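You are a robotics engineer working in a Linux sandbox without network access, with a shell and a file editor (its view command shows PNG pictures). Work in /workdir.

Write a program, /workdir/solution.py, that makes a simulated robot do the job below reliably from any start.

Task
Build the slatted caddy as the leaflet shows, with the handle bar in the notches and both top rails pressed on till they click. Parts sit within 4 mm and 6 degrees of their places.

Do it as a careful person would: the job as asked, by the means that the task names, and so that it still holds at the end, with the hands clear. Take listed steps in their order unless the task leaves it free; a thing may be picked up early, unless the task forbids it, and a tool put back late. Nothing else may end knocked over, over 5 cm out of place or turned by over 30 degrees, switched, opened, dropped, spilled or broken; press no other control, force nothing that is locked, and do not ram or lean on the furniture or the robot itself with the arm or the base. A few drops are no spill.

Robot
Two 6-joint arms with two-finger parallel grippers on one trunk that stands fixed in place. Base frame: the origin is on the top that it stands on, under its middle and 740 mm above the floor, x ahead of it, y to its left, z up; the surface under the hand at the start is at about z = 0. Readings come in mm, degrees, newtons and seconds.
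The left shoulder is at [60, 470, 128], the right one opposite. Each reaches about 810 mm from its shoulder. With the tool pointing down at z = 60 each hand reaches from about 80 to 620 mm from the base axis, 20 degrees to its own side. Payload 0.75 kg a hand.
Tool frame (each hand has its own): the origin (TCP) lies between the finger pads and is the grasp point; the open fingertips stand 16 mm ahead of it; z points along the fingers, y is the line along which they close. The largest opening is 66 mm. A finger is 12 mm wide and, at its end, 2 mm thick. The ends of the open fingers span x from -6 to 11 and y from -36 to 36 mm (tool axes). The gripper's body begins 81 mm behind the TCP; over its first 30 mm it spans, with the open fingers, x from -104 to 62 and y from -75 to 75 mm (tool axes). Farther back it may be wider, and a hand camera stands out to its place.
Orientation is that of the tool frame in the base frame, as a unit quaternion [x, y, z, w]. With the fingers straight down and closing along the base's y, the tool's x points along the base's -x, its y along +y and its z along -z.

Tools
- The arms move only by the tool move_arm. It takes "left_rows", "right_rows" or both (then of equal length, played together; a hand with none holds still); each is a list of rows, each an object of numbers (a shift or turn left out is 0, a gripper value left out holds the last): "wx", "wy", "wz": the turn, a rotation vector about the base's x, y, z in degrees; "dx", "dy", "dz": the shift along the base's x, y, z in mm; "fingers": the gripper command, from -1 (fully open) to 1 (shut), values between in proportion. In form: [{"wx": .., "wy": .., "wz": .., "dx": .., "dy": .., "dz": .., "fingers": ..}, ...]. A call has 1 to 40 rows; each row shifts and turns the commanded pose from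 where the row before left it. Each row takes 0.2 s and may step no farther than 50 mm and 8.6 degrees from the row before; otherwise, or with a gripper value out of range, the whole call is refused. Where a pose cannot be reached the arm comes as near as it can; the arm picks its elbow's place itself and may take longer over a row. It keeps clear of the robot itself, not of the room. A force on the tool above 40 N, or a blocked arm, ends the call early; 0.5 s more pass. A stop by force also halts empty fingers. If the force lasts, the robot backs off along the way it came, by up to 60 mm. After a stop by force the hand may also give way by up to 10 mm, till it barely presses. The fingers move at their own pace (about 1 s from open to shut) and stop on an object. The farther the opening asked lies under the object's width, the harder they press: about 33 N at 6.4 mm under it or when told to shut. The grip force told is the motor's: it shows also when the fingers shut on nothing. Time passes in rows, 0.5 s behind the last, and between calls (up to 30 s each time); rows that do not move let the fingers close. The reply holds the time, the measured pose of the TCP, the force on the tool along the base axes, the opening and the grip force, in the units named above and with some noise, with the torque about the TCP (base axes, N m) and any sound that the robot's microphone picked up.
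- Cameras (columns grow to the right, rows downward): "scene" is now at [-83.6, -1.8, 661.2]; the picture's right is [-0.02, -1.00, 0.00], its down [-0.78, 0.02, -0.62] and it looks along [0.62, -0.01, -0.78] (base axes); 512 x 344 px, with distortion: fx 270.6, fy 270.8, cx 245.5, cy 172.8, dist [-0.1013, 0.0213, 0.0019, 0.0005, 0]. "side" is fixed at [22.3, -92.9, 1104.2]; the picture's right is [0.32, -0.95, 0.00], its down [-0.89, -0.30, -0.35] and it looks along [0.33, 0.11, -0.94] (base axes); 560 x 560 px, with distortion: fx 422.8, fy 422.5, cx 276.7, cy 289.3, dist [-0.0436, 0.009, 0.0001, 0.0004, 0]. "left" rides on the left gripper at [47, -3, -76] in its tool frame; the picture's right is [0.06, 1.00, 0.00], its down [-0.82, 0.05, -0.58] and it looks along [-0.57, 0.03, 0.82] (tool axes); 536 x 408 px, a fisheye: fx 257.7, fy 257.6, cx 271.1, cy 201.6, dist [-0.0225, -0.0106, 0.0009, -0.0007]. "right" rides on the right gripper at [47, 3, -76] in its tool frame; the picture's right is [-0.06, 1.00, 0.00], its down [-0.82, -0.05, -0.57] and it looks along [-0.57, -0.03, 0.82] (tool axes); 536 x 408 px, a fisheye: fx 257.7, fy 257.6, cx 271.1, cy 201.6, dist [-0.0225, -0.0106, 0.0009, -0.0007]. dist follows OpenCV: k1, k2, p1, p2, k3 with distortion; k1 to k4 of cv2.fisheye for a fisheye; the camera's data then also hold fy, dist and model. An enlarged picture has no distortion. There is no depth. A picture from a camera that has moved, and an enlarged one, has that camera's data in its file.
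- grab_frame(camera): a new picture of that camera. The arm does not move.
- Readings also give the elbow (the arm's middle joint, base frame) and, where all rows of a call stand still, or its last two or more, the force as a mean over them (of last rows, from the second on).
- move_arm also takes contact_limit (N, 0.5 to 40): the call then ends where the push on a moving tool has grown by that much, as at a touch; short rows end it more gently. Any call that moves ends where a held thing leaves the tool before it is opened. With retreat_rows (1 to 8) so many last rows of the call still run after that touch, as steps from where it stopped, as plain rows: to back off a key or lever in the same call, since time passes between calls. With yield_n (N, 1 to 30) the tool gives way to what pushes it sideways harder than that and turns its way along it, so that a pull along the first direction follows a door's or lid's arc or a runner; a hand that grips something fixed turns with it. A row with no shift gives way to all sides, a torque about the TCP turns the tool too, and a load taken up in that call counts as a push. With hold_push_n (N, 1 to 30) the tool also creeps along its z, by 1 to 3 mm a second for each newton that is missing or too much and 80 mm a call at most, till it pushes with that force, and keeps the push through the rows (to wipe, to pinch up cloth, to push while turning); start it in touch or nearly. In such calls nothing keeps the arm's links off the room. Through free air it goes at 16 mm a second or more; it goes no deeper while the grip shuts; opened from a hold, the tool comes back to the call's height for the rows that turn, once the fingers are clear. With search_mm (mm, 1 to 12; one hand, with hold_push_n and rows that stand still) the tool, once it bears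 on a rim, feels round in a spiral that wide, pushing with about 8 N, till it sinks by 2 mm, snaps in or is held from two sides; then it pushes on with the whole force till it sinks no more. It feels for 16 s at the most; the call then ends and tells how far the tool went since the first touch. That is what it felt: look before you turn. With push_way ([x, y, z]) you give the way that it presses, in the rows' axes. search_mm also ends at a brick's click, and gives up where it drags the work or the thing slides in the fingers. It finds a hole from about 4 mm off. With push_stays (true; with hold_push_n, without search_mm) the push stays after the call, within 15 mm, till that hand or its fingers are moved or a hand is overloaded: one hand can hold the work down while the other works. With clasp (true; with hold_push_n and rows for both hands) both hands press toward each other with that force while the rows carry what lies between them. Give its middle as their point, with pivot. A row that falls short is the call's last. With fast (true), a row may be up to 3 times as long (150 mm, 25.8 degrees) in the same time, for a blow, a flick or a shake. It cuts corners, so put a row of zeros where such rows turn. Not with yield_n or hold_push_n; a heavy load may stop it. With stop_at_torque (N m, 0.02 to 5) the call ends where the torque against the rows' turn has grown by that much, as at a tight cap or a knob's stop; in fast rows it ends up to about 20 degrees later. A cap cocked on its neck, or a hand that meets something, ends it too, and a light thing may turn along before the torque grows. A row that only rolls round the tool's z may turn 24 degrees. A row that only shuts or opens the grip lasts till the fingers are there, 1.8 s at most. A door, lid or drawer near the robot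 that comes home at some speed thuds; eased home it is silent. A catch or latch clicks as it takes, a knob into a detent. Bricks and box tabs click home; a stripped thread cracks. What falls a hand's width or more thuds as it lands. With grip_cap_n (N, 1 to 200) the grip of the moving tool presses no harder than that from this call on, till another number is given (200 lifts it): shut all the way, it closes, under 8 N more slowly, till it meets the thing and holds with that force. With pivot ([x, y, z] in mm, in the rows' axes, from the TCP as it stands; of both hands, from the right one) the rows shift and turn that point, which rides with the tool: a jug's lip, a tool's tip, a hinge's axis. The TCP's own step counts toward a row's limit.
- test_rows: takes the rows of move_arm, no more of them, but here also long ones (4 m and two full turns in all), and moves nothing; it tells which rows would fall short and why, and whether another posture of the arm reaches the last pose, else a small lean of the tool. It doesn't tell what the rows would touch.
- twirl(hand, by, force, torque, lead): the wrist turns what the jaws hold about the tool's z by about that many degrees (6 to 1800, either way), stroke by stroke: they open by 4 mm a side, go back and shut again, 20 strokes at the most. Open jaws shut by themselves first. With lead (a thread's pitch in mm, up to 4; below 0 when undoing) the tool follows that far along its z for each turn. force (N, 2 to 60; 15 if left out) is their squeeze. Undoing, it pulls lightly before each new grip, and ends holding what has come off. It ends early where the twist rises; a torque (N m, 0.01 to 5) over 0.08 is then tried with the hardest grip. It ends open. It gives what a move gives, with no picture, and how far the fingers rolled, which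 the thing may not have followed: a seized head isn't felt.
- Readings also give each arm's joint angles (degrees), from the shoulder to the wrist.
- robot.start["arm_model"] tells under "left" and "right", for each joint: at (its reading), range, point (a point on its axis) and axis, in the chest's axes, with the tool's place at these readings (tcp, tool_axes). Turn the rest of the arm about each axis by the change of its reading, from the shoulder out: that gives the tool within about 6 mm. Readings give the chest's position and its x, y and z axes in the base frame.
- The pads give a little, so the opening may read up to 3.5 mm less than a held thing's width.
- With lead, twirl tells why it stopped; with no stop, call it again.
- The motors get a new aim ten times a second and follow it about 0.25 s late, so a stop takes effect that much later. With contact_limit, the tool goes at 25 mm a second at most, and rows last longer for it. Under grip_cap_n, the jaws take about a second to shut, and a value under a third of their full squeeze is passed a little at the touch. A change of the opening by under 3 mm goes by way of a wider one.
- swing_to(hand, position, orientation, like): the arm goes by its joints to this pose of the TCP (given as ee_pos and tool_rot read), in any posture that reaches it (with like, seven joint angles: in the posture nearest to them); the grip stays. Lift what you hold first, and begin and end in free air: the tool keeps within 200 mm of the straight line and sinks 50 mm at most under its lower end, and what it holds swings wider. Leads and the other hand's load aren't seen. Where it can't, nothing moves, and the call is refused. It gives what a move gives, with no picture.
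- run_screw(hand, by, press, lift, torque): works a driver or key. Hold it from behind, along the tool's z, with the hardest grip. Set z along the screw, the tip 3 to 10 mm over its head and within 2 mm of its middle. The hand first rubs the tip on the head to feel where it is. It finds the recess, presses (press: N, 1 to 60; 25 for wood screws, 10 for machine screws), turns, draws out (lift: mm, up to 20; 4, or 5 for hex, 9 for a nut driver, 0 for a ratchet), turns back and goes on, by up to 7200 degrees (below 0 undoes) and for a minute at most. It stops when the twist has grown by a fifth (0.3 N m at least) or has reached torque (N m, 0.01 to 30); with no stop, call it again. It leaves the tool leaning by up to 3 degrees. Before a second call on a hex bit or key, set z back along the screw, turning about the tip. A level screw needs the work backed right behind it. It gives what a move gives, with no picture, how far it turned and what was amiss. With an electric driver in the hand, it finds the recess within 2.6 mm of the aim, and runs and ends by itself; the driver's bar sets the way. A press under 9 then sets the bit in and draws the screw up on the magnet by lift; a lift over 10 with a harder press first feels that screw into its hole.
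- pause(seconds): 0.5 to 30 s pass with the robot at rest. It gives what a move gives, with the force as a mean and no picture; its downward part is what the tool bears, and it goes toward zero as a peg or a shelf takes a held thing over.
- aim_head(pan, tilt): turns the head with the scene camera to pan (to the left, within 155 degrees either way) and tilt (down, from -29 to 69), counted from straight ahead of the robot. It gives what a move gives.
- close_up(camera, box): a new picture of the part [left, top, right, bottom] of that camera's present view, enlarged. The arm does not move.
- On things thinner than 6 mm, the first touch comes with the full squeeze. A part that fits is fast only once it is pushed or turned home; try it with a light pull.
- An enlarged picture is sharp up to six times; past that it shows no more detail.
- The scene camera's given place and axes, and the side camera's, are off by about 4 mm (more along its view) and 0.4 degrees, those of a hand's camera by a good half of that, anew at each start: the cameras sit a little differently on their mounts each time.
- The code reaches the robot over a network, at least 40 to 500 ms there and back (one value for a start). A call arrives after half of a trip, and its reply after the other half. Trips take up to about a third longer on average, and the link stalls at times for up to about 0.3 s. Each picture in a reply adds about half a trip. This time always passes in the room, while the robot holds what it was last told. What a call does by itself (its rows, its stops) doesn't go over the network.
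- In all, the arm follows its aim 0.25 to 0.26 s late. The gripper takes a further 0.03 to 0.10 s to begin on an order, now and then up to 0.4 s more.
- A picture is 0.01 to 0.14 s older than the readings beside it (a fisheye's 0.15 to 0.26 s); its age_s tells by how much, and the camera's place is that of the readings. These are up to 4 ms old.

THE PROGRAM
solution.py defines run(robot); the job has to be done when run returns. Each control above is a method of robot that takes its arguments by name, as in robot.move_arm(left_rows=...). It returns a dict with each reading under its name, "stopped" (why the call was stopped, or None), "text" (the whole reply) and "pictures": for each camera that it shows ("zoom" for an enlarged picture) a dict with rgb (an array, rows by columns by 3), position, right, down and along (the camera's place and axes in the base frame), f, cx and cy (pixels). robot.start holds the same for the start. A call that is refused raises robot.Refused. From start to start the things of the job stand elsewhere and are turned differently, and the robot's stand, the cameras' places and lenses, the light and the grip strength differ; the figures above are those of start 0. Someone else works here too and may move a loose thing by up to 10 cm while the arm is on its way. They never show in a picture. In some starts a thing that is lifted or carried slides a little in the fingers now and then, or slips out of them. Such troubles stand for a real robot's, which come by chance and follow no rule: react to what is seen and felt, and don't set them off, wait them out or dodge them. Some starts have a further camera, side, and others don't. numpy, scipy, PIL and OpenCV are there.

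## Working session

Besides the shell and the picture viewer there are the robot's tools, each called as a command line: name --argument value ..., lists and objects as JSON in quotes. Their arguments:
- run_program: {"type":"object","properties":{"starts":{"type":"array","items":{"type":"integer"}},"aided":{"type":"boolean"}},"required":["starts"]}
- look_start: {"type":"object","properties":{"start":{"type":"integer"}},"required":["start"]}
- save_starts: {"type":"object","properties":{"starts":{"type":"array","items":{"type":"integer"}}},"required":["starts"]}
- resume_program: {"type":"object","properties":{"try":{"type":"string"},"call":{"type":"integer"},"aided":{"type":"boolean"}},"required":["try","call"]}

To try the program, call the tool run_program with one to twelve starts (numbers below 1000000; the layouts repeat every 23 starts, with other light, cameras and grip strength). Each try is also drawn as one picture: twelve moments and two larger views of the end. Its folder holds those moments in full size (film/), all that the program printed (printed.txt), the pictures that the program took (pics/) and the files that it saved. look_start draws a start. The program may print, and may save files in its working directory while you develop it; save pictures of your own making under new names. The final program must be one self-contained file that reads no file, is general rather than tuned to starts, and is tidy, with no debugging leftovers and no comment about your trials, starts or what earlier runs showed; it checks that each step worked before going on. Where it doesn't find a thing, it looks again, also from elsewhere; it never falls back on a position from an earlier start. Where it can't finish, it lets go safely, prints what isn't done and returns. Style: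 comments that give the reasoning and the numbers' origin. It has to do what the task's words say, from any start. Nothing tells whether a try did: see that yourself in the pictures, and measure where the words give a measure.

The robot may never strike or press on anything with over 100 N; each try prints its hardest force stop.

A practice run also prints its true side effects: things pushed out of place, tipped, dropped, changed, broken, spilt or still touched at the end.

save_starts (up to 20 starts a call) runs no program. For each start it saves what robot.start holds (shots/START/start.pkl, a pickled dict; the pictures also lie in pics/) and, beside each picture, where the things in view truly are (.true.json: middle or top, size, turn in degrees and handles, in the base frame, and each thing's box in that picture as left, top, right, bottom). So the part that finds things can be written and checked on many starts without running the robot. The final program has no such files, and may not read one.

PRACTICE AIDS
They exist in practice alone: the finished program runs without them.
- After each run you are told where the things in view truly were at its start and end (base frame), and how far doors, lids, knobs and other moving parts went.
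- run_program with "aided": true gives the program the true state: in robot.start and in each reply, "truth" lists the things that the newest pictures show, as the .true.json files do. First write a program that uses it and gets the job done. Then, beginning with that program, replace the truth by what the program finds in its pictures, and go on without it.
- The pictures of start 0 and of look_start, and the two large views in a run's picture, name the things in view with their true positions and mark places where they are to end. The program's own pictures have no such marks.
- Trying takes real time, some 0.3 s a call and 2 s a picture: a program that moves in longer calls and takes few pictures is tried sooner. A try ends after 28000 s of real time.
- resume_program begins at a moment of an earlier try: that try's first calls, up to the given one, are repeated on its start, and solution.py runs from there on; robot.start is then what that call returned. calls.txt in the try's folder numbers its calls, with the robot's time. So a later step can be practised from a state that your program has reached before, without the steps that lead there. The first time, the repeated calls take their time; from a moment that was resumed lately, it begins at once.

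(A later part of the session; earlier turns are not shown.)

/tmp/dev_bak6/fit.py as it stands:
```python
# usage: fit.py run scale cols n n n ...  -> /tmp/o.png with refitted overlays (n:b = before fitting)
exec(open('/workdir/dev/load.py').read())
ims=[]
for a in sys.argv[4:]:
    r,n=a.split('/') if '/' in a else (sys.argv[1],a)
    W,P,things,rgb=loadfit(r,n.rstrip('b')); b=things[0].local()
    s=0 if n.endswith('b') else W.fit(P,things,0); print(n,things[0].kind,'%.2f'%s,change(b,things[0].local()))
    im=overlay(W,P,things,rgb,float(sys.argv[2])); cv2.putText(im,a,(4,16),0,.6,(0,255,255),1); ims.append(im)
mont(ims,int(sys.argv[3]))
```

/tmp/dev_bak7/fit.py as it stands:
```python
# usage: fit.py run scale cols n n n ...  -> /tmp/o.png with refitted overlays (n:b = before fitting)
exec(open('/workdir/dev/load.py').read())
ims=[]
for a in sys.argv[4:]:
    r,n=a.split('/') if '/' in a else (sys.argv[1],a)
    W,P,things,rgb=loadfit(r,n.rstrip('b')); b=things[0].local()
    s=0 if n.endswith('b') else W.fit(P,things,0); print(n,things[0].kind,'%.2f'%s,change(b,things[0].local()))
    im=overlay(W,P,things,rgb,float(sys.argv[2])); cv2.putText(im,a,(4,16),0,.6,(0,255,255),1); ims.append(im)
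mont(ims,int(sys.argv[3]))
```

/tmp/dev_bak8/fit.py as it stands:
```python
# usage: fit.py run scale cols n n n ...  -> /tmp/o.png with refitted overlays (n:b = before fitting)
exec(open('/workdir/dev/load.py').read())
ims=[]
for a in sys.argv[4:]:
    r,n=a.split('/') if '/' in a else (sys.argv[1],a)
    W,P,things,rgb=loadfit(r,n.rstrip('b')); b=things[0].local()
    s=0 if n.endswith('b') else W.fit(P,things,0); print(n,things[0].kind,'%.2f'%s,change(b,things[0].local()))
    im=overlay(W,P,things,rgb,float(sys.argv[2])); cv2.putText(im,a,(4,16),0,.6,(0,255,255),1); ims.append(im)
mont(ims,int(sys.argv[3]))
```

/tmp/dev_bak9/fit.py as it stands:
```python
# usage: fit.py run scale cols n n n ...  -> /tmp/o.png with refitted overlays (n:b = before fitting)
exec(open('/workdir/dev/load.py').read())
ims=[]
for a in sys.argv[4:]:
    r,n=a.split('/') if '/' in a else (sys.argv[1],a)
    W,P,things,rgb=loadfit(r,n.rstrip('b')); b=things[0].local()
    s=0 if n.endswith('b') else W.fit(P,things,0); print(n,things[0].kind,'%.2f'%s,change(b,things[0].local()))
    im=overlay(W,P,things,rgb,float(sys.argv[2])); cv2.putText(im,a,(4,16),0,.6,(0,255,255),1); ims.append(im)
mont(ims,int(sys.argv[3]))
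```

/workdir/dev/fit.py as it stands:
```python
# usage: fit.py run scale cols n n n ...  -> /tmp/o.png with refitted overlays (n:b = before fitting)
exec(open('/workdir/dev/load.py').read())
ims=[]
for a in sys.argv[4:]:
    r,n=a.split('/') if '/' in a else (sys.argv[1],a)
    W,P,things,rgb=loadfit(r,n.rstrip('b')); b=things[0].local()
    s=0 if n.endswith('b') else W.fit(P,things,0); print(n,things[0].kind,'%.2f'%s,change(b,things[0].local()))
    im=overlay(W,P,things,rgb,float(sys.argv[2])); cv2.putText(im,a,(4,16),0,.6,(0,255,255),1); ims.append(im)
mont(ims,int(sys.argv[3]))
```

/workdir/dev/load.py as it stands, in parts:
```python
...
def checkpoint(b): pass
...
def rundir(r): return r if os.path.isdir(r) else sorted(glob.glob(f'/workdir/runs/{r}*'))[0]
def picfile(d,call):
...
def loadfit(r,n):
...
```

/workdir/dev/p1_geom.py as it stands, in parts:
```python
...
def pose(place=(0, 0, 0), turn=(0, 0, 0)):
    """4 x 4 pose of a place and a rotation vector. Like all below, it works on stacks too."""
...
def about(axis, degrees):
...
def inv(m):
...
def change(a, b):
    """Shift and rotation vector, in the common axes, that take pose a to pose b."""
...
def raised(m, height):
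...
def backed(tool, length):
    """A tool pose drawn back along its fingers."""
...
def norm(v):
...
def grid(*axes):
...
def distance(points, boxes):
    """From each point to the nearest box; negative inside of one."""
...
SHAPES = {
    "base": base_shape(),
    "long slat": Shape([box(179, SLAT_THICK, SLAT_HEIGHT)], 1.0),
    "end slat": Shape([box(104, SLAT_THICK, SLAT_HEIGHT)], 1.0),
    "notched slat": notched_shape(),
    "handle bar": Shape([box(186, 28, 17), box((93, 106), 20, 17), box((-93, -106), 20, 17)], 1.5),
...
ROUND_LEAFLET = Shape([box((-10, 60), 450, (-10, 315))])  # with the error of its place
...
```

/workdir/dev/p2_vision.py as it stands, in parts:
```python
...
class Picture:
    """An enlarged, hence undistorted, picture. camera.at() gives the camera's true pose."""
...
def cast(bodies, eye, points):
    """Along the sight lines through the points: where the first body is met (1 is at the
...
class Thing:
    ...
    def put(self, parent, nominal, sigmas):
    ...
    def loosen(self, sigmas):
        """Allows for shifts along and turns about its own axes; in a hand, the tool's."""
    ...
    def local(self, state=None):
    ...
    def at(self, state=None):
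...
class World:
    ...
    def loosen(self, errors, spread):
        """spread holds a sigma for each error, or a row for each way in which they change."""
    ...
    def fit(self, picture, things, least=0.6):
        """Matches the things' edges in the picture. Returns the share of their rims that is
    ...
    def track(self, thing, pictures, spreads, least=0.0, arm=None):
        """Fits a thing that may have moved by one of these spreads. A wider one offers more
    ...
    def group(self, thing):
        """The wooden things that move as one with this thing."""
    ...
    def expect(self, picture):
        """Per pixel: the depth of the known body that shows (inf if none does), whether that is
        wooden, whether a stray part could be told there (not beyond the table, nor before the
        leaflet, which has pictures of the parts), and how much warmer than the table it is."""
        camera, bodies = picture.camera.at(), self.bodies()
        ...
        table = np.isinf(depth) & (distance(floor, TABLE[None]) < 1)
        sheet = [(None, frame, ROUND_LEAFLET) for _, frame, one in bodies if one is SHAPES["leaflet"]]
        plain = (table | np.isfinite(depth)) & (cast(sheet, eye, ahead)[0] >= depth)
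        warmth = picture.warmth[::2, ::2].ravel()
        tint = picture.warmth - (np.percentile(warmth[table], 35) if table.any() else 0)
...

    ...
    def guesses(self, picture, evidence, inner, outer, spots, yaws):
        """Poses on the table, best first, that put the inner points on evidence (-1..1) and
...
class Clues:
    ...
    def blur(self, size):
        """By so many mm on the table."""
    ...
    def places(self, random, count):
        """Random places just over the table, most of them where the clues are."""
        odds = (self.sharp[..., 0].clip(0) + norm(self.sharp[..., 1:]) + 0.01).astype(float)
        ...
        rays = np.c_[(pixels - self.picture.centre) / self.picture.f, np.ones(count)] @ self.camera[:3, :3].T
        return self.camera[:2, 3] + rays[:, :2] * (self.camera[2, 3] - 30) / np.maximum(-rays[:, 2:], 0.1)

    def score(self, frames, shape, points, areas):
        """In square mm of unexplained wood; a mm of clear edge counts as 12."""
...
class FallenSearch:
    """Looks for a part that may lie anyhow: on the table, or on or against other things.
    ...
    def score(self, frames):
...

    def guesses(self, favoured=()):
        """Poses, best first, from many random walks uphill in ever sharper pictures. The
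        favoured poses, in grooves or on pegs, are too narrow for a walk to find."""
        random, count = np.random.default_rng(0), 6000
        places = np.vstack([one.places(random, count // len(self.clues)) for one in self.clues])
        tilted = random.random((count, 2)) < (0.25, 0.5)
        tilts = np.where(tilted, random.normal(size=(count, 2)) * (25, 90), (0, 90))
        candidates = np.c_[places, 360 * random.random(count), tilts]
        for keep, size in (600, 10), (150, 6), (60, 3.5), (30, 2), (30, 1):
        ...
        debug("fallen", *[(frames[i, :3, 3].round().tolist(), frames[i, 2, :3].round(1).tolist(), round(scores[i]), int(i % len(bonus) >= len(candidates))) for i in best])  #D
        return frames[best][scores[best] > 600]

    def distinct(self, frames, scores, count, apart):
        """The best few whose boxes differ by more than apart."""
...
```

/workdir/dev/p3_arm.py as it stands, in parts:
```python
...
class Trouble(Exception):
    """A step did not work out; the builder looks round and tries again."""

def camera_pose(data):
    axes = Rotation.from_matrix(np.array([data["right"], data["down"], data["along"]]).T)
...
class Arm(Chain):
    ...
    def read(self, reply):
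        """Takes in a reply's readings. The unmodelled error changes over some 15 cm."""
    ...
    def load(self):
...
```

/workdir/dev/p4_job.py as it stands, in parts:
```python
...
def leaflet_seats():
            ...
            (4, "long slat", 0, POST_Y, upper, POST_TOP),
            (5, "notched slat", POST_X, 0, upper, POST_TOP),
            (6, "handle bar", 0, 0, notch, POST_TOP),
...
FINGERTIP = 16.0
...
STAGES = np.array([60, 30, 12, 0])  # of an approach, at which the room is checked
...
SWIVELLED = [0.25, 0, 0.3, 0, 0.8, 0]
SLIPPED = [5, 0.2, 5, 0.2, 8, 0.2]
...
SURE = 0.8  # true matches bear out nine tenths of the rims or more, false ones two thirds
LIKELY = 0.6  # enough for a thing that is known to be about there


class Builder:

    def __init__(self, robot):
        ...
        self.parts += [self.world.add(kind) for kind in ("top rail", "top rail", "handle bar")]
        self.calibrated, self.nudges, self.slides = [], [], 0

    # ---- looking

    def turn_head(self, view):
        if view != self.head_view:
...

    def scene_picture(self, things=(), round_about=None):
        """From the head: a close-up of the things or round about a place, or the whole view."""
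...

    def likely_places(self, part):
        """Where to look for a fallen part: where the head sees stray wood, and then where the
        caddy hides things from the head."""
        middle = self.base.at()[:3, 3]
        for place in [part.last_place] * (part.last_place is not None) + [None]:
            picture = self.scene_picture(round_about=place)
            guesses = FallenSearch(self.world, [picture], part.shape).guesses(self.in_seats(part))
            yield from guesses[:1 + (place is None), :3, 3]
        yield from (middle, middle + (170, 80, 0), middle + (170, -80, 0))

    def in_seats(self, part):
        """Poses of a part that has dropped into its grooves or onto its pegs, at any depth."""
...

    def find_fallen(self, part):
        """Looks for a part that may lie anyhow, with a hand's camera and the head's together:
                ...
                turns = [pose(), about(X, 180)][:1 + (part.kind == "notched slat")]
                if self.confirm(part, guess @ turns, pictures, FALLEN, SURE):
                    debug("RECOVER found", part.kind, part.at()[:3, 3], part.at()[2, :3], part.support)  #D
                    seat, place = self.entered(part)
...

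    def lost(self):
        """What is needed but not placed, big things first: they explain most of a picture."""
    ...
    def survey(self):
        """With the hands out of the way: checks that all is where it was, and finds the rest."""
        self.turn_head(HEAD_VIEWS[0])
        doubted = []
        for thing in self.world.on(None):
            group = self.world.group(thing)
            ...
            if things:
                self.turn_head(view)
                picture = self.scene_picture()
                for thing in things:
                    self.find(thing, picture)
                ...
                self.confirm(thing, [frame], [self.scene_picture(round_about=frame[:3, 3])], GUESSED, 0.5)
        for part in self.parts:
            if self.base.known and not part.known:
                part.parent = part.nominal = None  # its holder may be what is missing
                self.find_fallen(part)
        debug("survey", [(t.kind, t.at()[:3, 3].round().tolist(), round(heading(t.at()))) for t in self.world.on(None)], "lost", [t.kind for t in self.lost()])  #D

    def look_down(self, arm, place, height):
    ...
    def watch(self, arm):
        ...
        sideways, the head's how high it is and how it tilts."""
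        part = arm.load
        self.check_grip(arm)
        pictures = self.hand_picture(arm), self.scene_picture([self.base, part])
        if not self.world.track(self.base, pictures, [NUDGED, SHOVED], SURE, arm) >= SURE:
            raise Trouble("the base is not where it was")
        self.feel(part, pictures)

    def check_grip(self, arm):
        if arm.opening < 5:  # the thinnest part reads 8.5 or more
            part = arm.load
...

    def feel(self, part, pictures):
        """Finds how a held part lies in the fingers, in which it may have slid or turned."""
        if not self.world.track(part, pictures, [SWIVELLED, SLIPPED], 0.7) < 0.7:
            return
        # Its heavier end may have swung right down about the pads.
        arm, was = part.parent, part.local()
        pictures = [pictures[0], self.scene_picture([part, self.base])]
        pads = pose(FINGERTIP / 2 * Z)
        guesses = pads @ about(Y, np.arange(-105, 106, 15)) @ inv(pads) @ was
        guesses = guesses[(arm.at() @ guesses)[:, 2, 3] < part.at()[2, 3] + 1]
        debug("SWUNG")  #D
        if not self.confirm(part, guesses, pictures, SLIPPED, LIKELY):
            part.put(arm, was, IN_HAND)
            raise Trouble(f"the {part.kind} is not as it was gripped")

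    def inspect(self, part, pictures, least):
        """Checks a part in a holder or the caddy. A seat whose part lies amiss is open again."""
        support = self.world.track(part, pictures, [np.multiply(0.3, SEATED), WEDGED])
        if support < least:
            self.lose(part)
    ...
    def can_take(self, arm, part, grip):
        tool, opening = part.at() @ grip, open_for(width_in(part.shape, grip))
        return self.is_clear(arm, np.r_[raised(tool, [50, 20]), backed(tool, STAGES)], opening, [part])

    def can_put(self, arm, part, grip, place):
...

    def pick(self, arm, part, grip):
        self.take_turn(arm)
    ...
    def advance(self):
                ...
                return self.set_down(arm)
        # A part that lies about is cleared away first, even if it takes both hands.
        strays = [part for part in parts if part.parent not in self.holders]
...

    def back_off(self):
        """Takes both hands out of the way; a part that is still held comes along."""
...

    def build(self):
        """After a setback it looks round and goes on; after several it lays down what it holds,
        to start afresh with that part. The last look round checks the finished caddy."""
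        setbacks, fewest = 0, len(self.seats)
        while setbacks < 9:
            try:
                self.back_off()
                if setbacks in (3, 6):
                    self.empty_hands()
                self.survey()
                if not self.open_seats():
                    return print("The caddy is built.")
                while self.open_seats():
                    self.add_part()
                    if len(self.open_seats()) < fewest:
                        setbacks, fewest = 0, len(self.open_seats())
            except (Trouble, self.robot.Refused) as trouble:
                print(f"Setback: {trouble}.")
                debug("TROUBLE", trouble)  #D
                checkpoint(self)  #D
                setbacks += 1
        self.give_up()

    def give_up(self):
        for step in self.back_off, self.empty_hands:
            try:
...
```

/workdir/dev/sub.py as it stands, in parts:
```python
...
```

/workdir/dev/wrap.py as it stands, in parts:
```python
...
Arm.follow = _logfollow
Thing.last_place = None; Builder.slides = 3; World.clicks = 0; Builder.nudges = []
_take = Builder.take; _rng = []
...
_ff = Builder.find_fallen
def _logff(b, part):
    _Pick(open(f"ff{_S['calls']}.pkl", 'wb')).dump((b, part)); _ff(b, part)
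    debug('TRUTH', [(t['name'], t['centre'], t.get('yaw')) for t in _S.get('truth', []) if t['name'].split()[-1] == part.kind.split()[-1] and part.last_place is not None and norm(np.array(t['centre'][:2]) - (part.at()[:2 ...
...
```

View /tmp/o.png

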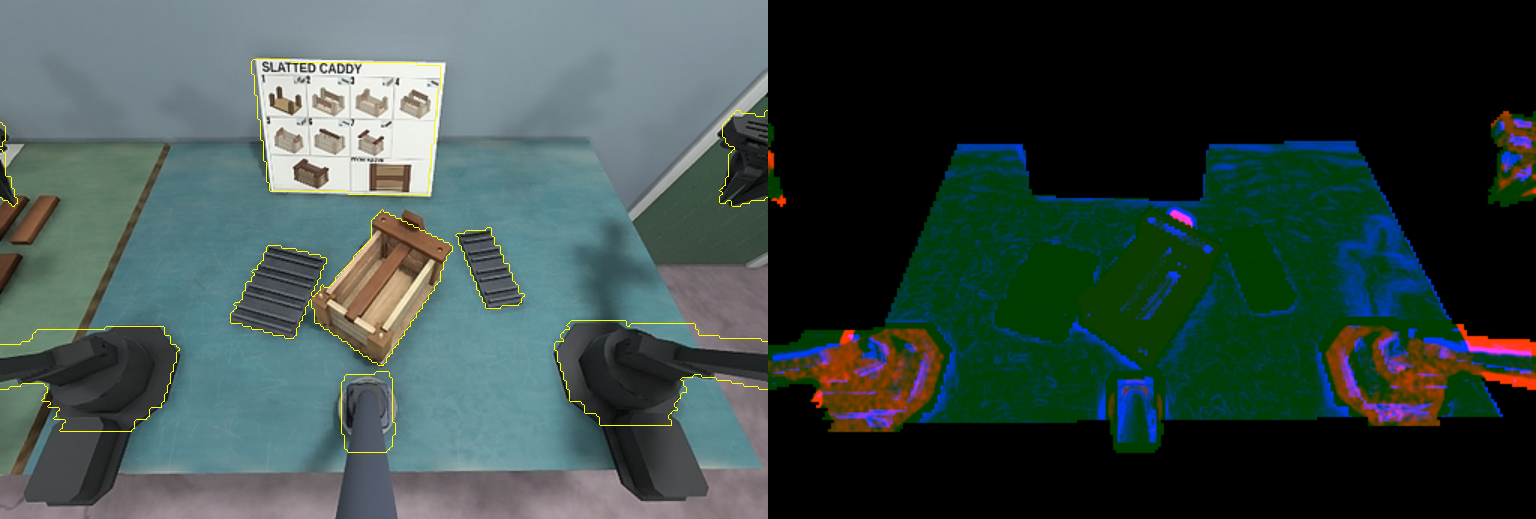

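```bash
cd /workdir && cat > /tmp/e4.py <<'EOF'
exec(open('/workdir/dev/sub.py').read())
F='p4_job.py'; V='p2_vision.py'
sub(V,'''        wooden, whether a stray part could be told there (not beyond the table, nor before the
        leaflet, which has pictures of the parts), and how much warmer than the table it is."""''',
'''        wooden, whether a stray part could be told there, and how much warmer than the table it
        is. None can be told beyond the table, before the leaflet with its pictures of the
        parts, or before the robot, whose model is rough."""''',
'''        sheet = [(None, frame, ROUND_LEAFLET) for _, frame, one in bodies if one is SHAPES["leaflet"]]
        plain = (table | np.isfinite(depth)) & (cast(sheet, eye, ahead)[0] >= depth)
''','''        masks = [(owner, frame, ROUND_LEAFLET if one is SHAPES["leaflet"] else one)
                 for owner, frame, one in bodies if owner not in self.things or owner.kind == "leaflet"]
        masked = cast(masks, eye, ahead)[0]
        plain = (table | np.isfinite(depth)) & (np.isinf(masked) | (masked > depth))
''',
'''        """Random places just over the table, most of them where the clues are."""''',
'''        """Random places not far over the table, most of them where the clues are."""''',
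'''        return self.camera[:2, 3] + rays[:, :2] * (self.camera[2, 3] - 30) / np.maximum(-rays[:, 2:], 0.1)
''','''        drops = self.camera[2, 3] - random.exponential(40, (count, 1)).clip(0, 140)
        return self.camera[:2, 3] + rays[:, :2] * drops / np.maximum(-rays[:, 2:], 0.1)
''',
'''        random, count = np.random.default_rng(0), 6000
''','''        random, count = np.random.default_rng(0), 8000
''',
'''        tilted = random.random((count, 2)) < (0.25, 0.5)
        tilts = np.where(tilted, random.normal(size=(count, 2)) * (25, 90), (0, 90))
''','''        tilted = random.random((count, 2)) < (0.4, 0.5)
        tilts = np.where(tilted, random.normal(size=(count, 2)) * (45, 90), (0, 90))
''')
between(F,'    def turn_head(self','    def scene_picture','''    def overview(self, view=HEAD_VIEWS[0]):
        """Turns the head and takes its whole picture, which also tells where its camera is."""
        if view != self.head_view:
            self.robot.aim_head(pan=view[0], tilt=view[1])
            self.head_view = view
            self.world.loosen(self.head.errors, [1, 1, 1, 0.1, 0.1, 0.1])
        return self.scene_picture()

''')
sub(F,'''        self.turn_head(HEAD_VIEWS[0])
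        doubted = []
''','''        doubted = []
''','''                self.turn_head(view)
                picture = self.scene_picture()
''','''                picture = self.overview(view)
''','''        self.turn_head(HEAD_VIEWS[0])
        for thing, frame in doubted:
''','''        if self.head_view != HEAD_VIEWS[0]:
            self.overview()
        for thing, frame in doubted:
''',
'''        return self.is_clear(arm, np.r_[raised(tool, [50, 20]), backed(tool, STAGES)], opening, [part])
''','''        # The last 4 mm are within the error of a fallen part's height, and are gone by feel.
        path = np.r_[raised(tool, [50, 20]), backed(tool, STAGES + 4)]
        return self.is_clear(arm, path, opening, [part])
''')
between(F,'        # A part that lies about is cleared away first','    def back_off','''        # A part that lies about is cleared away first, even if it takes both hands. One on
        # the base must not be walled in; elsewhere, taking the others may make room round it.
        strays = [part for part in parts if part.parent not in self.holders]
        inside = [part for part in strays if distance(
            (inv(self.base.at()) @ part.at())[:3, 3], self.base.shape.hull[None]) < 0]
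        picks = (self.direct_pick, self.pick), (self.relay_pick, self.pick)
        nudges = [(self.nudging, self.nudge)]
        for some, means in (strays, picks), (inside, nudges), (parts[len(strays):], picks), (strays, nudges):
            for (plan, act), part in product(means, some):
                way = plan(part)
                if way:
                    debug("PLAN pick", kind, way[0].side, way[1][:3, 3], way[1][:3, 2], (part.at() @ way[1])[:3, 2])  #D
                    return act(part, *way)
        for part in strays:  # perhaps a false match, which the next search passes over
            self.mistrusted.append(part.at()[:3, 3])
            self.lose(part)
        raise Trouble(f"no hand can take the {kind} to its place")

''')
sub(F,'    def pick(self, arm, part, grip):','    def pick(self, part, arm, grip):',
'''        self.calibrated, self.nudges, self.slides = [], [], 0
''','''        self.calibrated, self.nudges, self.mistrusted, self.slides = [], [], [], 0
''')
EOF
python /tmp/e4.py; cat dev/rec.py | head -30; ls runs/02[3-9]*/ff*.pkl runs/03*/ff*.pkl | wc -l
```

```text
# rec.py scale cols run:call ... -> overlay of the fit that found a fallen part at that call
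exec(open('/workdir/dev/load.py').read())
ims=[]
for a in sys.argv[3:]:
    r,c=a.split(':'); L=[l for l in open(rundir(r)+'/dbg.txt') if l.startswith('[%s '%c) and '  fit' in l]
    n=int(L[-1].split()[2][3:]); W,P,things,rgb=loadfit(r,n); s=W.fit(P,things,0)
    im=overlay(W,P,things,rgb,float(sys.argv[1])); cv2.putText(im,f'{a} {s:.2f}',(5,15),0,.5,(0,255,255)); ims.append(im)
mont(ims,int(sys.argv[2]))
88
```

```bash
cd /workdir && cat > /tmp/e5.py <<'EOF'
exec(open('/workdir/dev/sub.py').read())
F='p4_job.py'
sub(F,'''                if self.confirm(part, guess @ turns, pictures, FALLEN, SURE):
''','''                fresh = all(norm(guess[:3, 3] - place) > 30 for place in self.mistrusted)
                if fresh and self.confirm(part, guess @ turns, pictures, FALLEN, SURE):
''','''                self.find_fallen(part)
''','''                self.find_fallen(part)
        self.mistrusted = []
''')
EOF
python /tmp/e5.py; sed -i 's/Builder.nudges = \[\]/Builder.nudges = []; Builder.mistrusted = []/' dev/wrap.py
cat > dev/ffreg.py <<'EOF'
# regression of the fallen search on recorded picture pairs: ffreg.py k n  (share k of n), or run:call ...
exec(open('/workdir/dev/load.py').read())
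import re
def debug(*a):
    if V: print(*a)
V=':' in sys.argv[1]
def case(d,c):
    L=[l for l in open(d+'/dbg.txt') if l.startswith('[%s '%c) and '  fit' in l]
    ns=[int(l.split()[2][3:]) for l in L]; cams=[l.split()[3] for l in L]
    W,P,things,_=loadfit(d,ns[0]); part=None
    if len(things)>1: W.fit(P,things)
    k=cams.index('scene'); W2,meta,cam,th=_load(f'{d}/fits/{ns[k]}.pkl'); meta['rgb']=cv2.imread(picfile(d,meta['call']))[...,::-1].copy(); cam.world=W
    part=W.things[W2.things.index(th[0])]; part.nominal=part.parent=None
    b=Builder.__new__(Builder); b.world=W; pics=(P,Picture(meta,cam))
    for g in FallenSearch(W,pics,part.shape).guesses():
        turns=[pose(),about(X,180)][:1+(part.kind=='notched slat')]
        ok=b.confirm(part,g@turns,pics,FALLEN,SURE)
        if ok: return part.at()
if V:
    for a in sys.argv[1:]:
        r,c=a.split(':'); m=case(rundir(r),c); print(a, None if m is None else (m[:3,3],m[2,:3]))
else:
    C=[]
    for f in sorted(glob.glob('/workdir/runs/0[23]*/dbg.txt')):
        if f.split('/')[3][:3]<'023' or f.split('/')[3].startswith('032_start14'): continue
        for m in re.finditer(r'^\[(\d+) \d+s\] RECOVER found [a-z ]+\[([^]]*)\]',open(f).read(),re.M): C.append((f[:-8],m.group(1),np.array(m.group(2).split(),float)))
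    for d,c,ref in C[int(sys.argv[1])::int(sys.argv[2])]:
        try: m=case(d,c); r='none' if m is None else '%.0f'%norm(m[:3,3]-ref)
        except Exception as e: r='err '+repr(e)[:30]
        print(d.split('/')[-1]+':'+c,r,flush=True)
EOF
export OMP_NUM_THREADS=1; (python dev/ffreg.py 032_start16:476 032_start16:481 > /tmp/a.txt 2>&1 &) ; python dev/ffreg.py 032_start16:486 | cut -c1-250; sleep 15; cut -c1-250 /tmp/a.txt
```

```text
fallen ([347.0, -108.0, 78.0], [-0.9, 0.0, 0.4], 3710, 0) ([330.0, -94.0, 122.0], [-0.8, 0.0, 0.6], 1687, 0) ([239.0, -1.0, 33.0], [0.1, 0.3, 0.9], 1323, 0)
032_start16:486 (array([ 347.2 , -107.59,   77.96]), array([-0.91,  0.  ,  0.4 ]))
fallen ([459.0, -64.0, 8.0], [0.0, 0.0, 1.0], 2045, 0) ([452.0, -72.0, 9.0], [-0.0, 0.1, 1.0], 1968, 0) ([455.0, -61.0, 16.0], [0.1, -0.0, -1.0], 1965, 0)
032_start16:476 None
fallen ([195.0, -50.0, 37.0], [-0.0, 0.8, -0.6], 1531, 0) ([221.0, -13.0, 112.0], [0.0, 0.6, -0.8], 1245, 0) ([239.0, -5.0, 69.0], [0.1, 0.7, 0.7], 1234, 0)
032_start16:481 (array([196.24, -49.57,  39.95]), array([-0.04,  0.74, -0.67]))
```

```bash
cd /workdir && sed -i "s/^def debug(\*a):/LAST=[0]\ndef debug(*a):\n    if a[0]=='fallen': LAST[0]=[x[2] for x in a[1:]]/; s/print(d.split('\/')\[-1\]+':'+c,r,flush=True)/print(d.split('\/')[-1].replace('_start','_')+':'+c,r,LAST[0][0],flush=True)/" dev/ffreg.py; export OMP_NUM_THREADS=1; python dev/ffreg.py 0 2 > /tmp/a.txt 2>&1 & OMP_NUM_THREADS=1 python dev/ffreg.py 1 2 > /tmp/b.txt 2>&1; wait; cat /tmp/a.txt /tmp/b.txt | sort | tr '\n' ';'
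```

```text
023_1:115 0 3653;023_1:174 1 2289;023_1:262 12 6921;023_1:281 0 6881;023_1:393 3 5598;023_1:449 0 7755;023_1:57 1 7927;023_2:194 1 9253;023_2:273 0 6278;023_2:413 0 5469;023_2:468 1 7960;023_2:58 1 8113;023_2:640 14 2887;023_2:729 64 3236;023_3:141 4 2536;023_3:158 5 2498;023_4:119 12 6752;023_4:176 0 7108;023_4:237 0 10639;023_5:112 8 3434;023_5:91 13 3401;023_6:125 1 5129;023_6:213 0 6641;023_6:278 0 10880;023_6:381 0 6890;023_6:398 6 9461;023_6:41 1 9216;023_6:447 err ValueError("'scene' is not in  6890;023_6:485 err ValueError("'scene' is not in  9461;023_6:529 err ValueError("'scene' is not in  6890;023_6:604 err ValueError("'scene' is not in  9461;024_4:302 0 11039;024_4:326 0 11165;024_4:348 0 12018;025_6:401 0 5396;025_6:434 0 5482;025_6:466 0 5584;025_6:499 0 5829;025_6:533 0 5538;025_6:565 0 5471;025_6:600 0 5806;025_6:636 0 6062;025_6:668 0 6096;025_6:705 2 6339;025_6:729 0 6382;025_6:760 0 6356;025_6:792 0 6449;025_6:824 0 6751;026_3:143 none 1663;027_5:95 none 2463;028_2:656 4 3674;029_238:345 0 5351;029_247:196 0 6009;029_247:266 0 6007;029_247:39 0 6874;030_236:225 0 3790;030_236:260 0 8908;030_248:179 0 12078;030_248:203 0 12094;031_258:177 0 9244;031_261:219 0 4061;032_10:120 0 5968;032_10:44 0 3915;032_11:245 0 6558;032_11:509 0 4452;032_12:244 0 6922;032_12:302 0 13811;032_12:62 0 13269;032_15:124 0 8667;032_15:224 none 1390;032_15:248 0 4430;032_15:272 0 4691;032_15:369 0 7792;032_16:226 0 6165;032_16:486 157 3710;032_7:117 0 6538;032_7:243 0 11765;032_7:383 0 3722;032_7:57 0 6011;032_8:230 0 11057;
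```

```bash
cd /workdir && for a in 026_start3:143 027_start5:95 028_start2:656 032_start15:224 032_start15:248; do r=${a%:*}; c=${a#*:}; grep -E "^\[$c .*(fallen|RECOVER)" runs/$r/dbg.txt | cut -c1-150; done; awk '/^\[2[1-7][0-9] /' runs/032_start15/dbg.txt | grep -E "INDUCED|TROUBLE|PLAN|TRUTH|SEATED|opening" | cut -c1-200
```

```text
[143 301s] fallen ([305.0, -43.0, 39.0], [0.0, -0.0, 1.0], 2384, 1) ([214.0, -12.0, 31.0], [-0.1, 1.0, -0.1], 1668, 0) ([195.0, 0.0, 31.0], [-0.1, 1.0
[143 301s] RECOVER found end slat [303.4 -44.6  39. ] [-0.  0.  1.] 0.9765303323191341
[95 198s] fallen ([192.0, -51.0, 40.0], [0.0, 0.0, 1.0], 3970, 1) ([192.0, -51.0, 48.0], [0.0, 0.0, 1.0], 2752, 1) ([197.0, -10.0, 33.0], [-0.1, -1.0,
[95 198s] RECOVER found long slat [192.  -51.2  40.2] [-0. -0.  1.] 0.9853699844520267
[656 1523s] fallen ([307.0, -95.0, 117.0], [0.0, -0.0, 1.0], 6973, 1) ([307.0, -95.0, 125.0], [0.0, -0.0, 1.0], 3782, 1) ([303.0, -92.0, 124.0], [0.0,
[656 1523s] RECOVER found top rail [307.5 -95.4 115.7] [ 0. -0.  1.] 0.9999999999999998
[224 534s] fallen ([444.0, -199.0, 19.0], [0.1, -0.9, -0.4], 762, 0) ([327.0, -435.0, 40.0], [0.2, -0.8, 0.6], 737, 0) ([365.0, -337.0, 35.0], [-0.0, 
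[224 534s] RECOVER found end slat [ 450.5 -201.5   15.9] [-0.  -0.9 -0.5] 1.0000000000000002
[248 611s] fallen ([450.0, -242.0, 15.0], [-0.0, 0.9, -0.4], 4431, 0) ([449.0, -241.0, 27.0], [-0.1, 0.8, 0.6], 3305, 0) ([439.0, -242.0, 23.0], [0.0,
[248 611s] RECOVER found end slat [ 450.8 -241.6   14.5] [ 0.   0.9 -0.5] 1.0
[224 534s] TRUTH [('plain end slat', [451.0, -195.0, 15.0], -90.0)]
[248 611s] TRUTH [('plain end slat', [451.0, -235.0, 15.0], -90.0)]
[272 686s] TRUTH [('plain end slat', [452.0, -226.0, 11.0], -90.0)]
[272 686s] PLAN pick end slat right [-41.1 -13.4   0. ] [ 0.6  0.8 -0. ] [-0.2  0.6 -0.7]
```

```bash
cd /workdir && cat > /tmp/e6.py <<'EOF'
exec(open('/workdir/dev/sub.py').read())
F='p4_job.py'; V='p2_vision.py'
sub(V,'    def guesses(self, favoured=()):','    def guesses(self, least, favoured=()):','scores[best] > 600]','scores[best] > least]')
between(F,'    def likely_places(self','    def in_seats','''    def likely_places(self, part):
        """Where to look for a fallen part: where the head sees stray wood, and then where the
        caddy hides things from the head."""
        middle = self.base.at()[:3, 3]
        for place in [part.last_place] * (part.last_place is not None) + [None]:
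            search = FallenSearch(self.world, [self.scene_picture(round_about=place)], part.shape)
            yield from search.guesses(FAINT, self.in_seats(part))[:1 + (place is None), :3, 3]
        yield from (middle, middle + (170, 80, 0), middle + (170, -80, 0))

''')
between(F,'    def find_fallen(self','    def lost(self','''    def find_fallen(self, part, least):
        """Looks for a part that may lie anyhow, with a hand's camera and the head's together:
        either alone can't tell how high it lies."""
        part.parent = part.nominal = None  # its holder may be what is missing
        turns = [pose(), about(X, 180)][:1 + (part.kind == "notched slat")]
        for place in self.likely_places(part):
            arm = min(self.arms, key=lambda one: norm(one.shoulder - place))
            self.take_turn(arm)
            pictures = self.look_down(arm, place, 220), self.scene_picture(round_about=place)
            wood = [one for one in self.world.things if one.known and one.shape.wooden]
            self.world.fit(pictures[0], wood)
            search = FallenSearch(self.world, pictures, part.shape)
            for guess in search.guesses(least, self.in_seats(part)):
                if self.confirm(part, guess @ turns, pictures, FALLEN, SURE):
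                    debug("RECOVER found", part.kind, part.at()[:3, 3], part.at()[2, :3], part.support)  #D
                    seat, place = self.entered(part)
                    if seat and self.is_home(part, place) and self.is_fast(part):
                        self.seat(part, seat, place)
                    return
            self.park(arm)

''')
sub(F,'''        for part in self.parts:
            if self.base.known and not part.known:
                part.parent = part.nominal = None  # its holder may be what is missing
                self.find_fallen(part)
        self.mistrusted = []
''','''        for least, part in product((CLEAR, FAINT), self.parts):
            if self.base.known and not part.known:
                self.find_fallen(part, least)
''','''        for part in strays:  # perhaps a false match, which the next search passes over
            self.mistrusted.append(part.at()[:3, 3])
            self.lose(part)
''','''        for part in strays:
            self.lose(part)  # it may have been misjudged
''','self.calibrated, self.nudges, self.mistrusted, self.slides = [], [], [], 0','self.calibrated, self.nudges, self.slides = [], [], 0',
'''LIKELY = 0.6  # enough for a thing that is known to be about there
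''','''LIKELY = 0.6  # enough for a thing that is known to be about there
# Scores of the search for a fallen part. Seams and shadows alone can add up to 2000.
CLEAR, FAINT = 2100, 600
''')
sub('wrap.py','; Builder.mistrusted = []','','def _logff(b, part):','def _logff(b, part, least):','_ff(b, part)','_ff(b, part, least)')
sub('ffreg.py','.guesses()','.guesses(FAINT)')
EOF
python /tmp/e6.py; awk '/TROUBLE/{c++} c<3' runs/032_start8/dbg.txt | grep -vE "checkpoint|survey" | tail -n +14 | cut -c1-120 | awk '/  fit/{printf "%s/%s:%s ", $3,substr($4,1,1), $(NF-1); next} {print ""; print}' | grep -v '^$' | cut -c1-330 | head -40
```

```text
fit14/s:1.00 fit15/s:0.99 fit16/s:1.00 
[13 10s] slide [ 0.  48.   0.  -0.  -0.  -7.5] left base [100. -62.  75.]
fit17/l:0.99 fit18/l:0.99 fit19/l:0.99 
[22 53s] grip miss [-0.3  0.5 -1.2  0.2  0.1  0.5] [0.1 0.  1. ]
[23 54s] opening 33.7 [ 0.2 -0.3  1. ]
[23 54s] left [13.7 55.5  0.   0.   0.  -7.5] [ 0.2 -0.3  1. ]
fit20/s:0.99 
[25 57s] left [ 2.4  2.5  0.2  0.  -0.   0.3] [ 0.7 -4.7 -1.6]
fit21/l:0.99 
[29 64s] PLAN pick long slat left [35.   0.  12.5] [ 0. -0. -1.] [ 0.  0. -1.]
fit22/l:1.00 fit23/l:0.99 
[36 86s] grip miss [ 0.9  0.  -0.5 -0.2 -0.1 -0.5] [ 0.3 -0.5  0.9]
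[37 87s] opening 11.0 [ 0.1 -0.   1.2]
fit24/l:1.00 
[39 91s] in hand [-0.4 -0.1  0.4  0.   0.1  0.2] 10.9
[39 91s] PLAN put long slat left [  0.  -62.   38.5] [69.5 21.9 94.6 -1.8 64.5 38.4]
fit25/l:0.99 fit26/s:0.99 fit27/l:1.00 fit28/s:1.00 
[42 96s] above [ -1.7  -3.9 124.2  -0.2   0.5   0.3] mouth 90.0
fit29/l:0.99 fit30/s:0.99 fit31/l:1.00 fit32/s:1.00 
[49 108s] hover [-0.7  1.3 97.9  0.  -0.1 -0.1] [-0.1  0.3 96.  -0.1  0.2  0.1] [-0.  -0.1  0.   0.1 -0.1  0.2]
[50 115s] pushed [-0.8  0.7 80.  -0.3  0.3 -0.1] [-0.1  1.3 -0.1]
fit33/l:0.99 fit34/s:0.99 fit35/l:1.00 fit36/s:0.99 
[53 117s] entered? [-1.2  0.6 78.6 -0.4  1.2 -0.2] [-0.1 -0.  -0.5  0.  -1.   0.2]
[54 124s] down [-1.5  0.4 -0.6  0.1  0.2 -0.2] [0.  0.1 1. ] None
fit37/l:0.99 fit38/s:0.99 fit39/l:1.00 fit40/s:0.93 
[58 129s] SEATED long slat [ 0.   0.4 -0.3 -0.1  0.1 -0. ] 0.9660281045779122
[59 129s] PLAN pick long slat left [35.   0.  12.5] [ 0. -0. -1.] [ 0.  0. -1.]
fit41/l:1.00 fit42/l:1.00 
[68 148s] grip miss [ 0.3 -0.9 -0.8  0.1 -0.2  0.5] [ 0.2 -0.5  0.9]
[69 149s] opening 11.0 [ 0.5 -0.4  1.5]
fit43/l:1.00 
[71 152s] in hand [-0.2  0.1  0.5  0.   0.3 -0.2] 10.9
[72 152s] PLAN put long slat left [ 0.  62.  38.5] [80.4 37.9 67.1 -1.9 75.8 48.9]
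fit44/l:0.99 fit45/s:0.98 fit46/l:1.00 fit47/s:0.90 
[75 158s] above [ -1.2  -3.2 125.8  -0.4   0.7   0.3] mouth 90.0
fit48/l:0.99 fit49/s:0.99 fit50/l:1.00 fit51/s:0.95 
[82 171s] hover [-1.   1.2 98.1  0.3  0.1  0.4] [-0.  -0.9 92.8 -0.4  0.1  0.5] [-0.3  0.1 -0.5 -0.1 -0.4 -0.1]
[83 177s] pushed [ 1.  -0.2 80.5 -0.2  0.1 -0.1] [ 0.8 -2.5 -0.3]
fit52/l:0.99 fit53/s:0.97 fit54/l:1.00 fit55/s:0.98 
[86 179s] entered? [ 0.4  0.2 78.6 -0.1  0.  -0. ] [-0.3  0.1 -0.3 -0.1 -0.3 -0.1]
```

```bash
cd /workdir && n=$(grep -n TROUBLE runs/032_start8/dbg.txt | head -1 | cut -d: -f1); m=$(grep -n TROUBLE runs/032_start8/dbg.txt | sed -n 3p | cut -d: -f1); sed -n "$((n-42)),$((m+1))p" runs/032_start8/dbg.txt | grep -vE "checkpoint|survey" | cut -c1-110 | awk '/  fit/{printf "%s%s%s ", substr($3,4),substr($4,1,1), substr($(NF-1),2); next} {print ""; print}' | grep -v '^$' | cut -c1-200 | head -30
```

```text
117l.17 118l.40 119s.62 120s.62 121l.45 
[177 386s] SWUNG
122l.39 123s.58 124s.58 125l.39 126l.35 127s.31 128s.31 129l.35 130l.49 131s.34 132s.34 133l.49 134l.29 135s.32 136s.32 137l.29 138l.22 139s.18 140s.18 141l.22 142l.44 143s.26 144s.26 145l.44 146l.43 
[177 386s] TROUBLE the long slat is not as it was gripped
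158s.37 159s.00 160s.00 161s.00 162s.00 163s.00 164s.00 165s.00 166s.00 167s.98 168s.99 169s.99 170s.99 
[189 403s] PLAN put long slat left [ 0.  62.  83.5] [  71.9   22.4   88.4  -19.6   53.6 -131.3]
171l.98 172s.98 173l.47 174s.00 175s.00 176l.47 177l.86 178s.00 179s.00 180l.86 
[194 425s] SWUNG
181l.92 182s.00 183s.00 184l.92 185l.92 186s.00 187s.00 188l.92 189l.96 190s.00 191s.22 192l.96 193l.99 194s.07 195s.98 196l.30 197l.93 198s.04 199s.99 200l.31 201l.78 202s.43 203s.91 204l.35 205l.64 
[194 425s] above [ 30.4  12.8  39.2   1.4 -68.9  -0.6] mouth 45.0
[194 425s] TROUBLE the left arm can't reach so far
217s.99 218s.00 219s.00 220s.00 221s.00 222s.00 223s.00 224s.00 225s.00 
[206 447s] PASS long slat left [-0.7  0.  -0.7 53.7  0.   5. ] [ 0.2 -0.  -1.   5.   0.  12.5] [320.1 -25.5 18
226l.55 227s.09 228s.09 229l.55 230l.53 231s.43 232s.43 233l.53 
[210 460s] SWUNG
234l.33 235s.62 236s.62 237l.24 238l.47 239s.22 240s.22 241l.47 242l.52 243s.20 244s.20 245l.52 246l.50 247s.15 248s.15 249l.50 250l.62 251s.03 252s.04 253l.62 254l.40 255s.05 256s.05 257l.40 258l.35 
[210 460s] TROUBLE the long slat is not as it was gripped
```

```bash
cd /workdir && awk '/^\[1[5-7][0-9] /' runs/032_start8/dbg.txt | grep -E "PLAN|in hand|above|TEXT|opening" | cut -c1-120 | tail -5; python dev/fit.py 032_start8 0.8 4 121b 120b 146b 147b 196 195 226b 227b | tail -0
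```

```text
[156 334s] PLAN pick long slat left [35.   0.  12.5] [ 0. -0. -1.] [ 0.  0. -1.]
[168 371s] opening 11.0 [-0.2 -0.2  0.6]
[170 374s] in hand [-0.4  0.  -0.2 -0.  -0.1 -0.1] 11.0
[170 374s] PLAN put long slat left [  0.  -62.   83.5] [69.4 18.6 90.7 -1.5 71.8 37.3]
[173 379s] above [ -8.6 -11.1  98.6  -1.2  22.7   0.7] mouth 45.0Exception ignored on flushing sys.stdout:
BrokenPipeError: [Errno 32] Broken pipe
```

View /tmp/o.png

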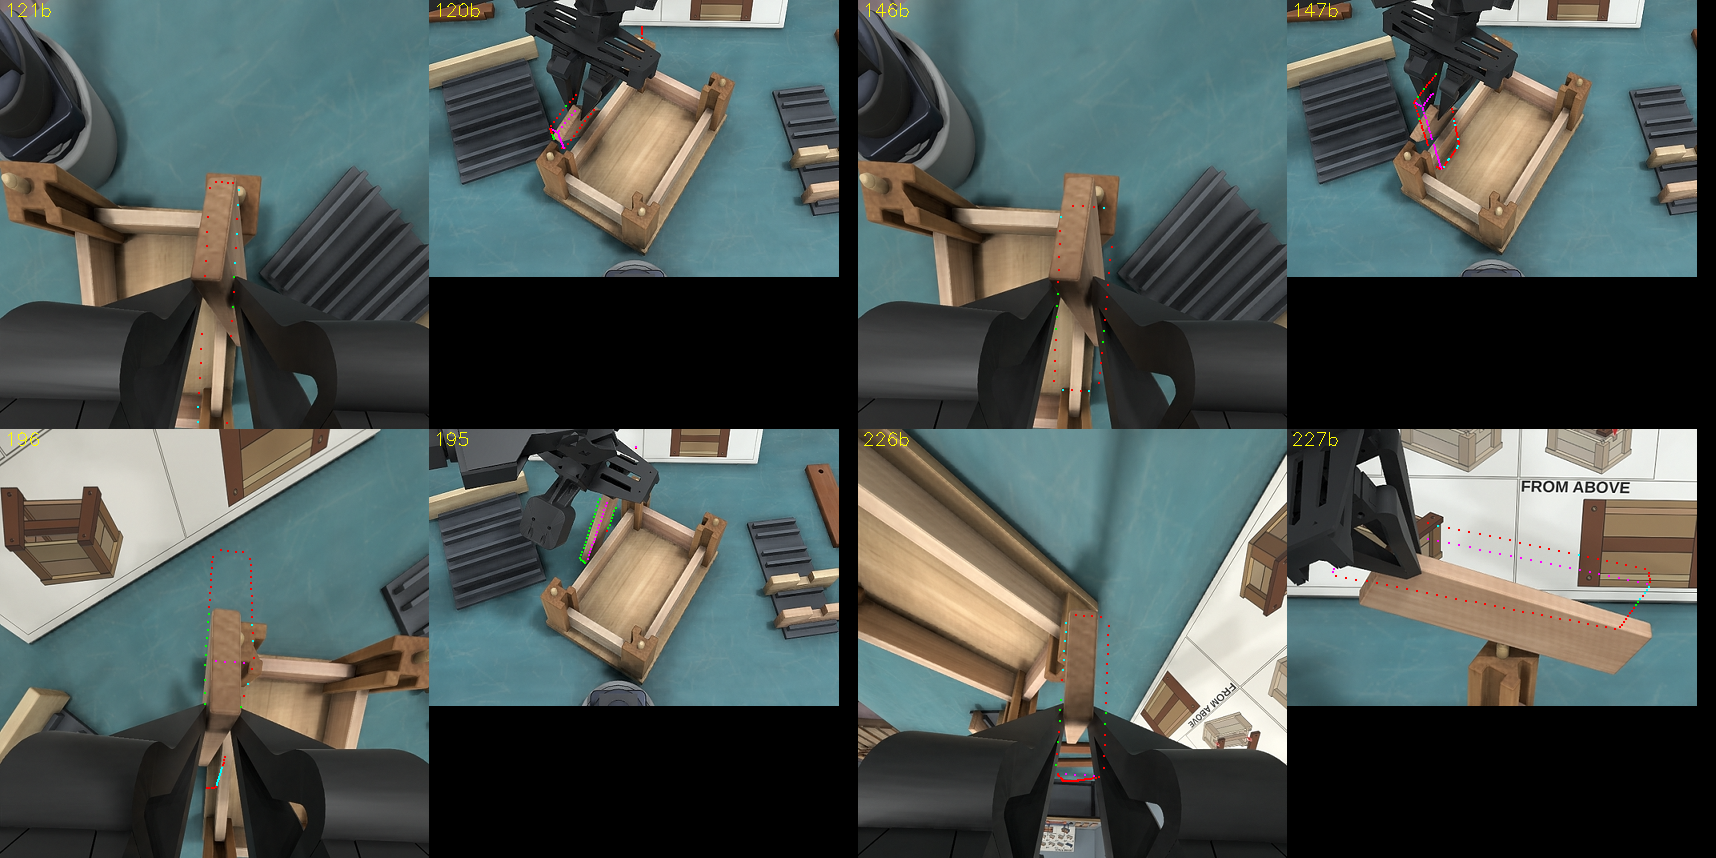

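```bash
cd /workdir && cat > /tmp/e7.py <<'EOF'
exec(open('/workdir/dev/sub.py').read())
F='p4_job.py'; V='p2_vision.py'
sub(V,'''    def distinct(self, frames''','''    def shortlist(self, frames):
        """The best few of given poses, which may be some 3 mm apart."""
        for one in self.clues:
            one.blur(2.5)
        return frames[self.distinct(frames, self.score(frames), 5, 8)]

    def distinct(self, frames''')
between(F,'    def feel(self','    def inspect(self','''    def feel(self, part, pictures):
        """Finds how a held part lies in the fingers, in which it may have slid or turned."""
        if not self.world.track(part, pictures, [SWIVELLED, SLIPPED], SURE) < SURE:
            return
        debug("SWUNG")  #D
        # It may have swung right down, and slid as far as the pads still hold it.
        arm, was, pads = part.parent, part.local(), pose(FINGERTIP / 2 * Z)
        pictures = [pictures[0], self.scene_picture([part, self.base])]
        shifts = pose(grid(np.arange(-42, 43, 6), [0], np.arange(-30, 31, 6)))
        guesses = (pads @ about(Y, np.arange(-110, 111, 5))[:, None] @ inv(pads) @ shifts @ was).reshape(-1, 4, 4)
        held = distance((inv(guesses) @ pads)[:, :3, 3], part.shape.hull[None]) < 3
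        sunk = (arm.at() @ guesses)[:, 2, 3] < part.at()[2, 3] + 15
        part.nominal = None
        best = FallenSearch(self.world, pictures, part.shape).shortlist(arm.at() @ guesses[held & sunk])
        if not self.confirm(part, [was, *inv(arm.at()) @ best], pictures, SLIPPED, 0.7):
            part.put(arm, was, IN_HAND)
            raise Fumble(f"can't see how the {part.kind} lies in the fingers")

''')
sub(F,'''        part = arm.load
        self.check_grip(arm)
        pictures = self.hand_picture(arm), self.scene_picture([self.base, part])
''','''        part, was = arm.load, arm.load.local()
        self.check_grip(arm)
        pictures = self.hand_picture(arm), self.scene_picture([self.base, part])
''','''            raise Trouble("the base is not where it was")
        self.feel(part, pictures)
''','''            raise Trouble("the base is not where it was")
        self.feel(part, pictures)
        if norm(change(was, part.local())) > 10:  # the hand may no longer fit between the posts
            raise Trouble(f"the {part.kind} has slipped in the fingers")
''')
between(F,'    def build(self','    def give_up','''    def build(self):
        """After a setback it looks round and goes on; after several it lays down what it holds,
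        to start afresh with that part. The last look round checks the finished caddy."""
        setbacks, fewest, afresh = 0, len(self.seats), False
        while setbacks < 9:
            try:
                self.back_off()
                if afresh:
                    self.empty_hands()
                self.survey()
                if not self.open_seats():
                    return print("The caddy is built.")
                while self.open_seats():
                    self.add_part()
                    if len(self.open_seats()) < fewest:
                        setbacks, fewest = 0, len(self.open_seats())
            except (Trouble, self.robot.Refused) as trouble:
                print(f"Setback: {trouble}.")
                debug("TROUBLE", trouble)  #D
                checkpoint(self)  #D
                setbacks += 1
                afresh = setbacks % 3 == 0 or isinstance(trouble, Fumble)
        self.give_up()

''')
sub('p3_arm.py','''def camera_pose(data):''','''class Fumble(Trouble):
    """A held part can't be used, and has to be laid down first."""


def camera_pose(data):''')
EOF
python /tmp/e7.py; cat > dev/swreg.py <<'EOF'
# replay of feel() at recorded SWUNG events
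exec(open('/workdir/dev/load.py').read())
import re
def debug(*a): pass
for f in sorted(glob.glob('/workdir/runs/03[0-9]*/dbg.txt')):
    d=f[:-8]; L=open(f).read().split('\n')
    for i,l in enumerate(L):
        if l.endswith('SWUNG') and '  fit' in L[i+1]:
            a,b2=[int(L[i+k].split()[2][3:]) for k in (1,2)]
            if L[i+2].split()[3]!='scene': continue
            try:
                W,P,th,_=loadfit(d,a); W2,meta,cam,_=_load(f'{d}/fits/{b2}.pkl'); meta['rgb']=cv2.imread(picfile(d,meta['call']))[...,::-1].copy(); cam.world=W
                j=max(k for k in range(i) if '  fit' in L[k] and L[k].split()[3]!='scene' and th[0].kind in L[k]); W0,_,_,t0=_load(f'{d}/fits/{int(L[j].split()[2][3:])}.pkl')
            except Exception as e: print(d,'skip',repr(e)[:50]); continue
            part=th[0]; part.put(part.parent,t0[0].nominal,IN_HAND); was=part.local(); b=Builder.__new__(Builder); b.world=W; b.base=None; H=Picture(meta,cam); b.scene_picture=lambda *a: H
            t=time.time()
            try: b.feel(part,[P,H]); r='%.2f'%W.track(part,[P,H],[np.zeros(6)])
            except Trouble: r='FUMBLE'
            print(d.split('/')[-1],l,part.kind,r,change(was,part.local()).round(0),'%.0fs'%(time.time()-t),flush=True)
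EOF
python dev/swreg.py
```

```text
031_start254 [334 603s] SWUNG top rail 1.00 [ 3. -1.  9.  1. 23.  1.] 1s
031_start257 [320 588s] SWUNG top rail 1.00 [10. -0. 23.  0. 29. -0.] 6s
031_start258 [84 164s] SWUNG long slat 0.91 [-9. -0. -0. -0.  1.  0.] 1s
031_start258 [100 190s] SWUNG long slat 0.90 [-12.   0.  -9.  -0. -15.  -0.] 1s
032_start16 [151 342s] SWUNG end slat 0.97 [-2. -0. -0.  0. -1. -0.] 1s
032_start8 [177 386s] SWUNG long slat FUMBLE [0. 0. 0. 0. 0. 0.] 7s
032_start8 [194 425s] SWUNG long slat 0.85 [ 1.  0. 61. -1. 57. -0.] 7s
032_start8 [210 460s] SWUNG long slat 1.00 [-11.   0.  33.  -0. -13.  -0.] 6s
```

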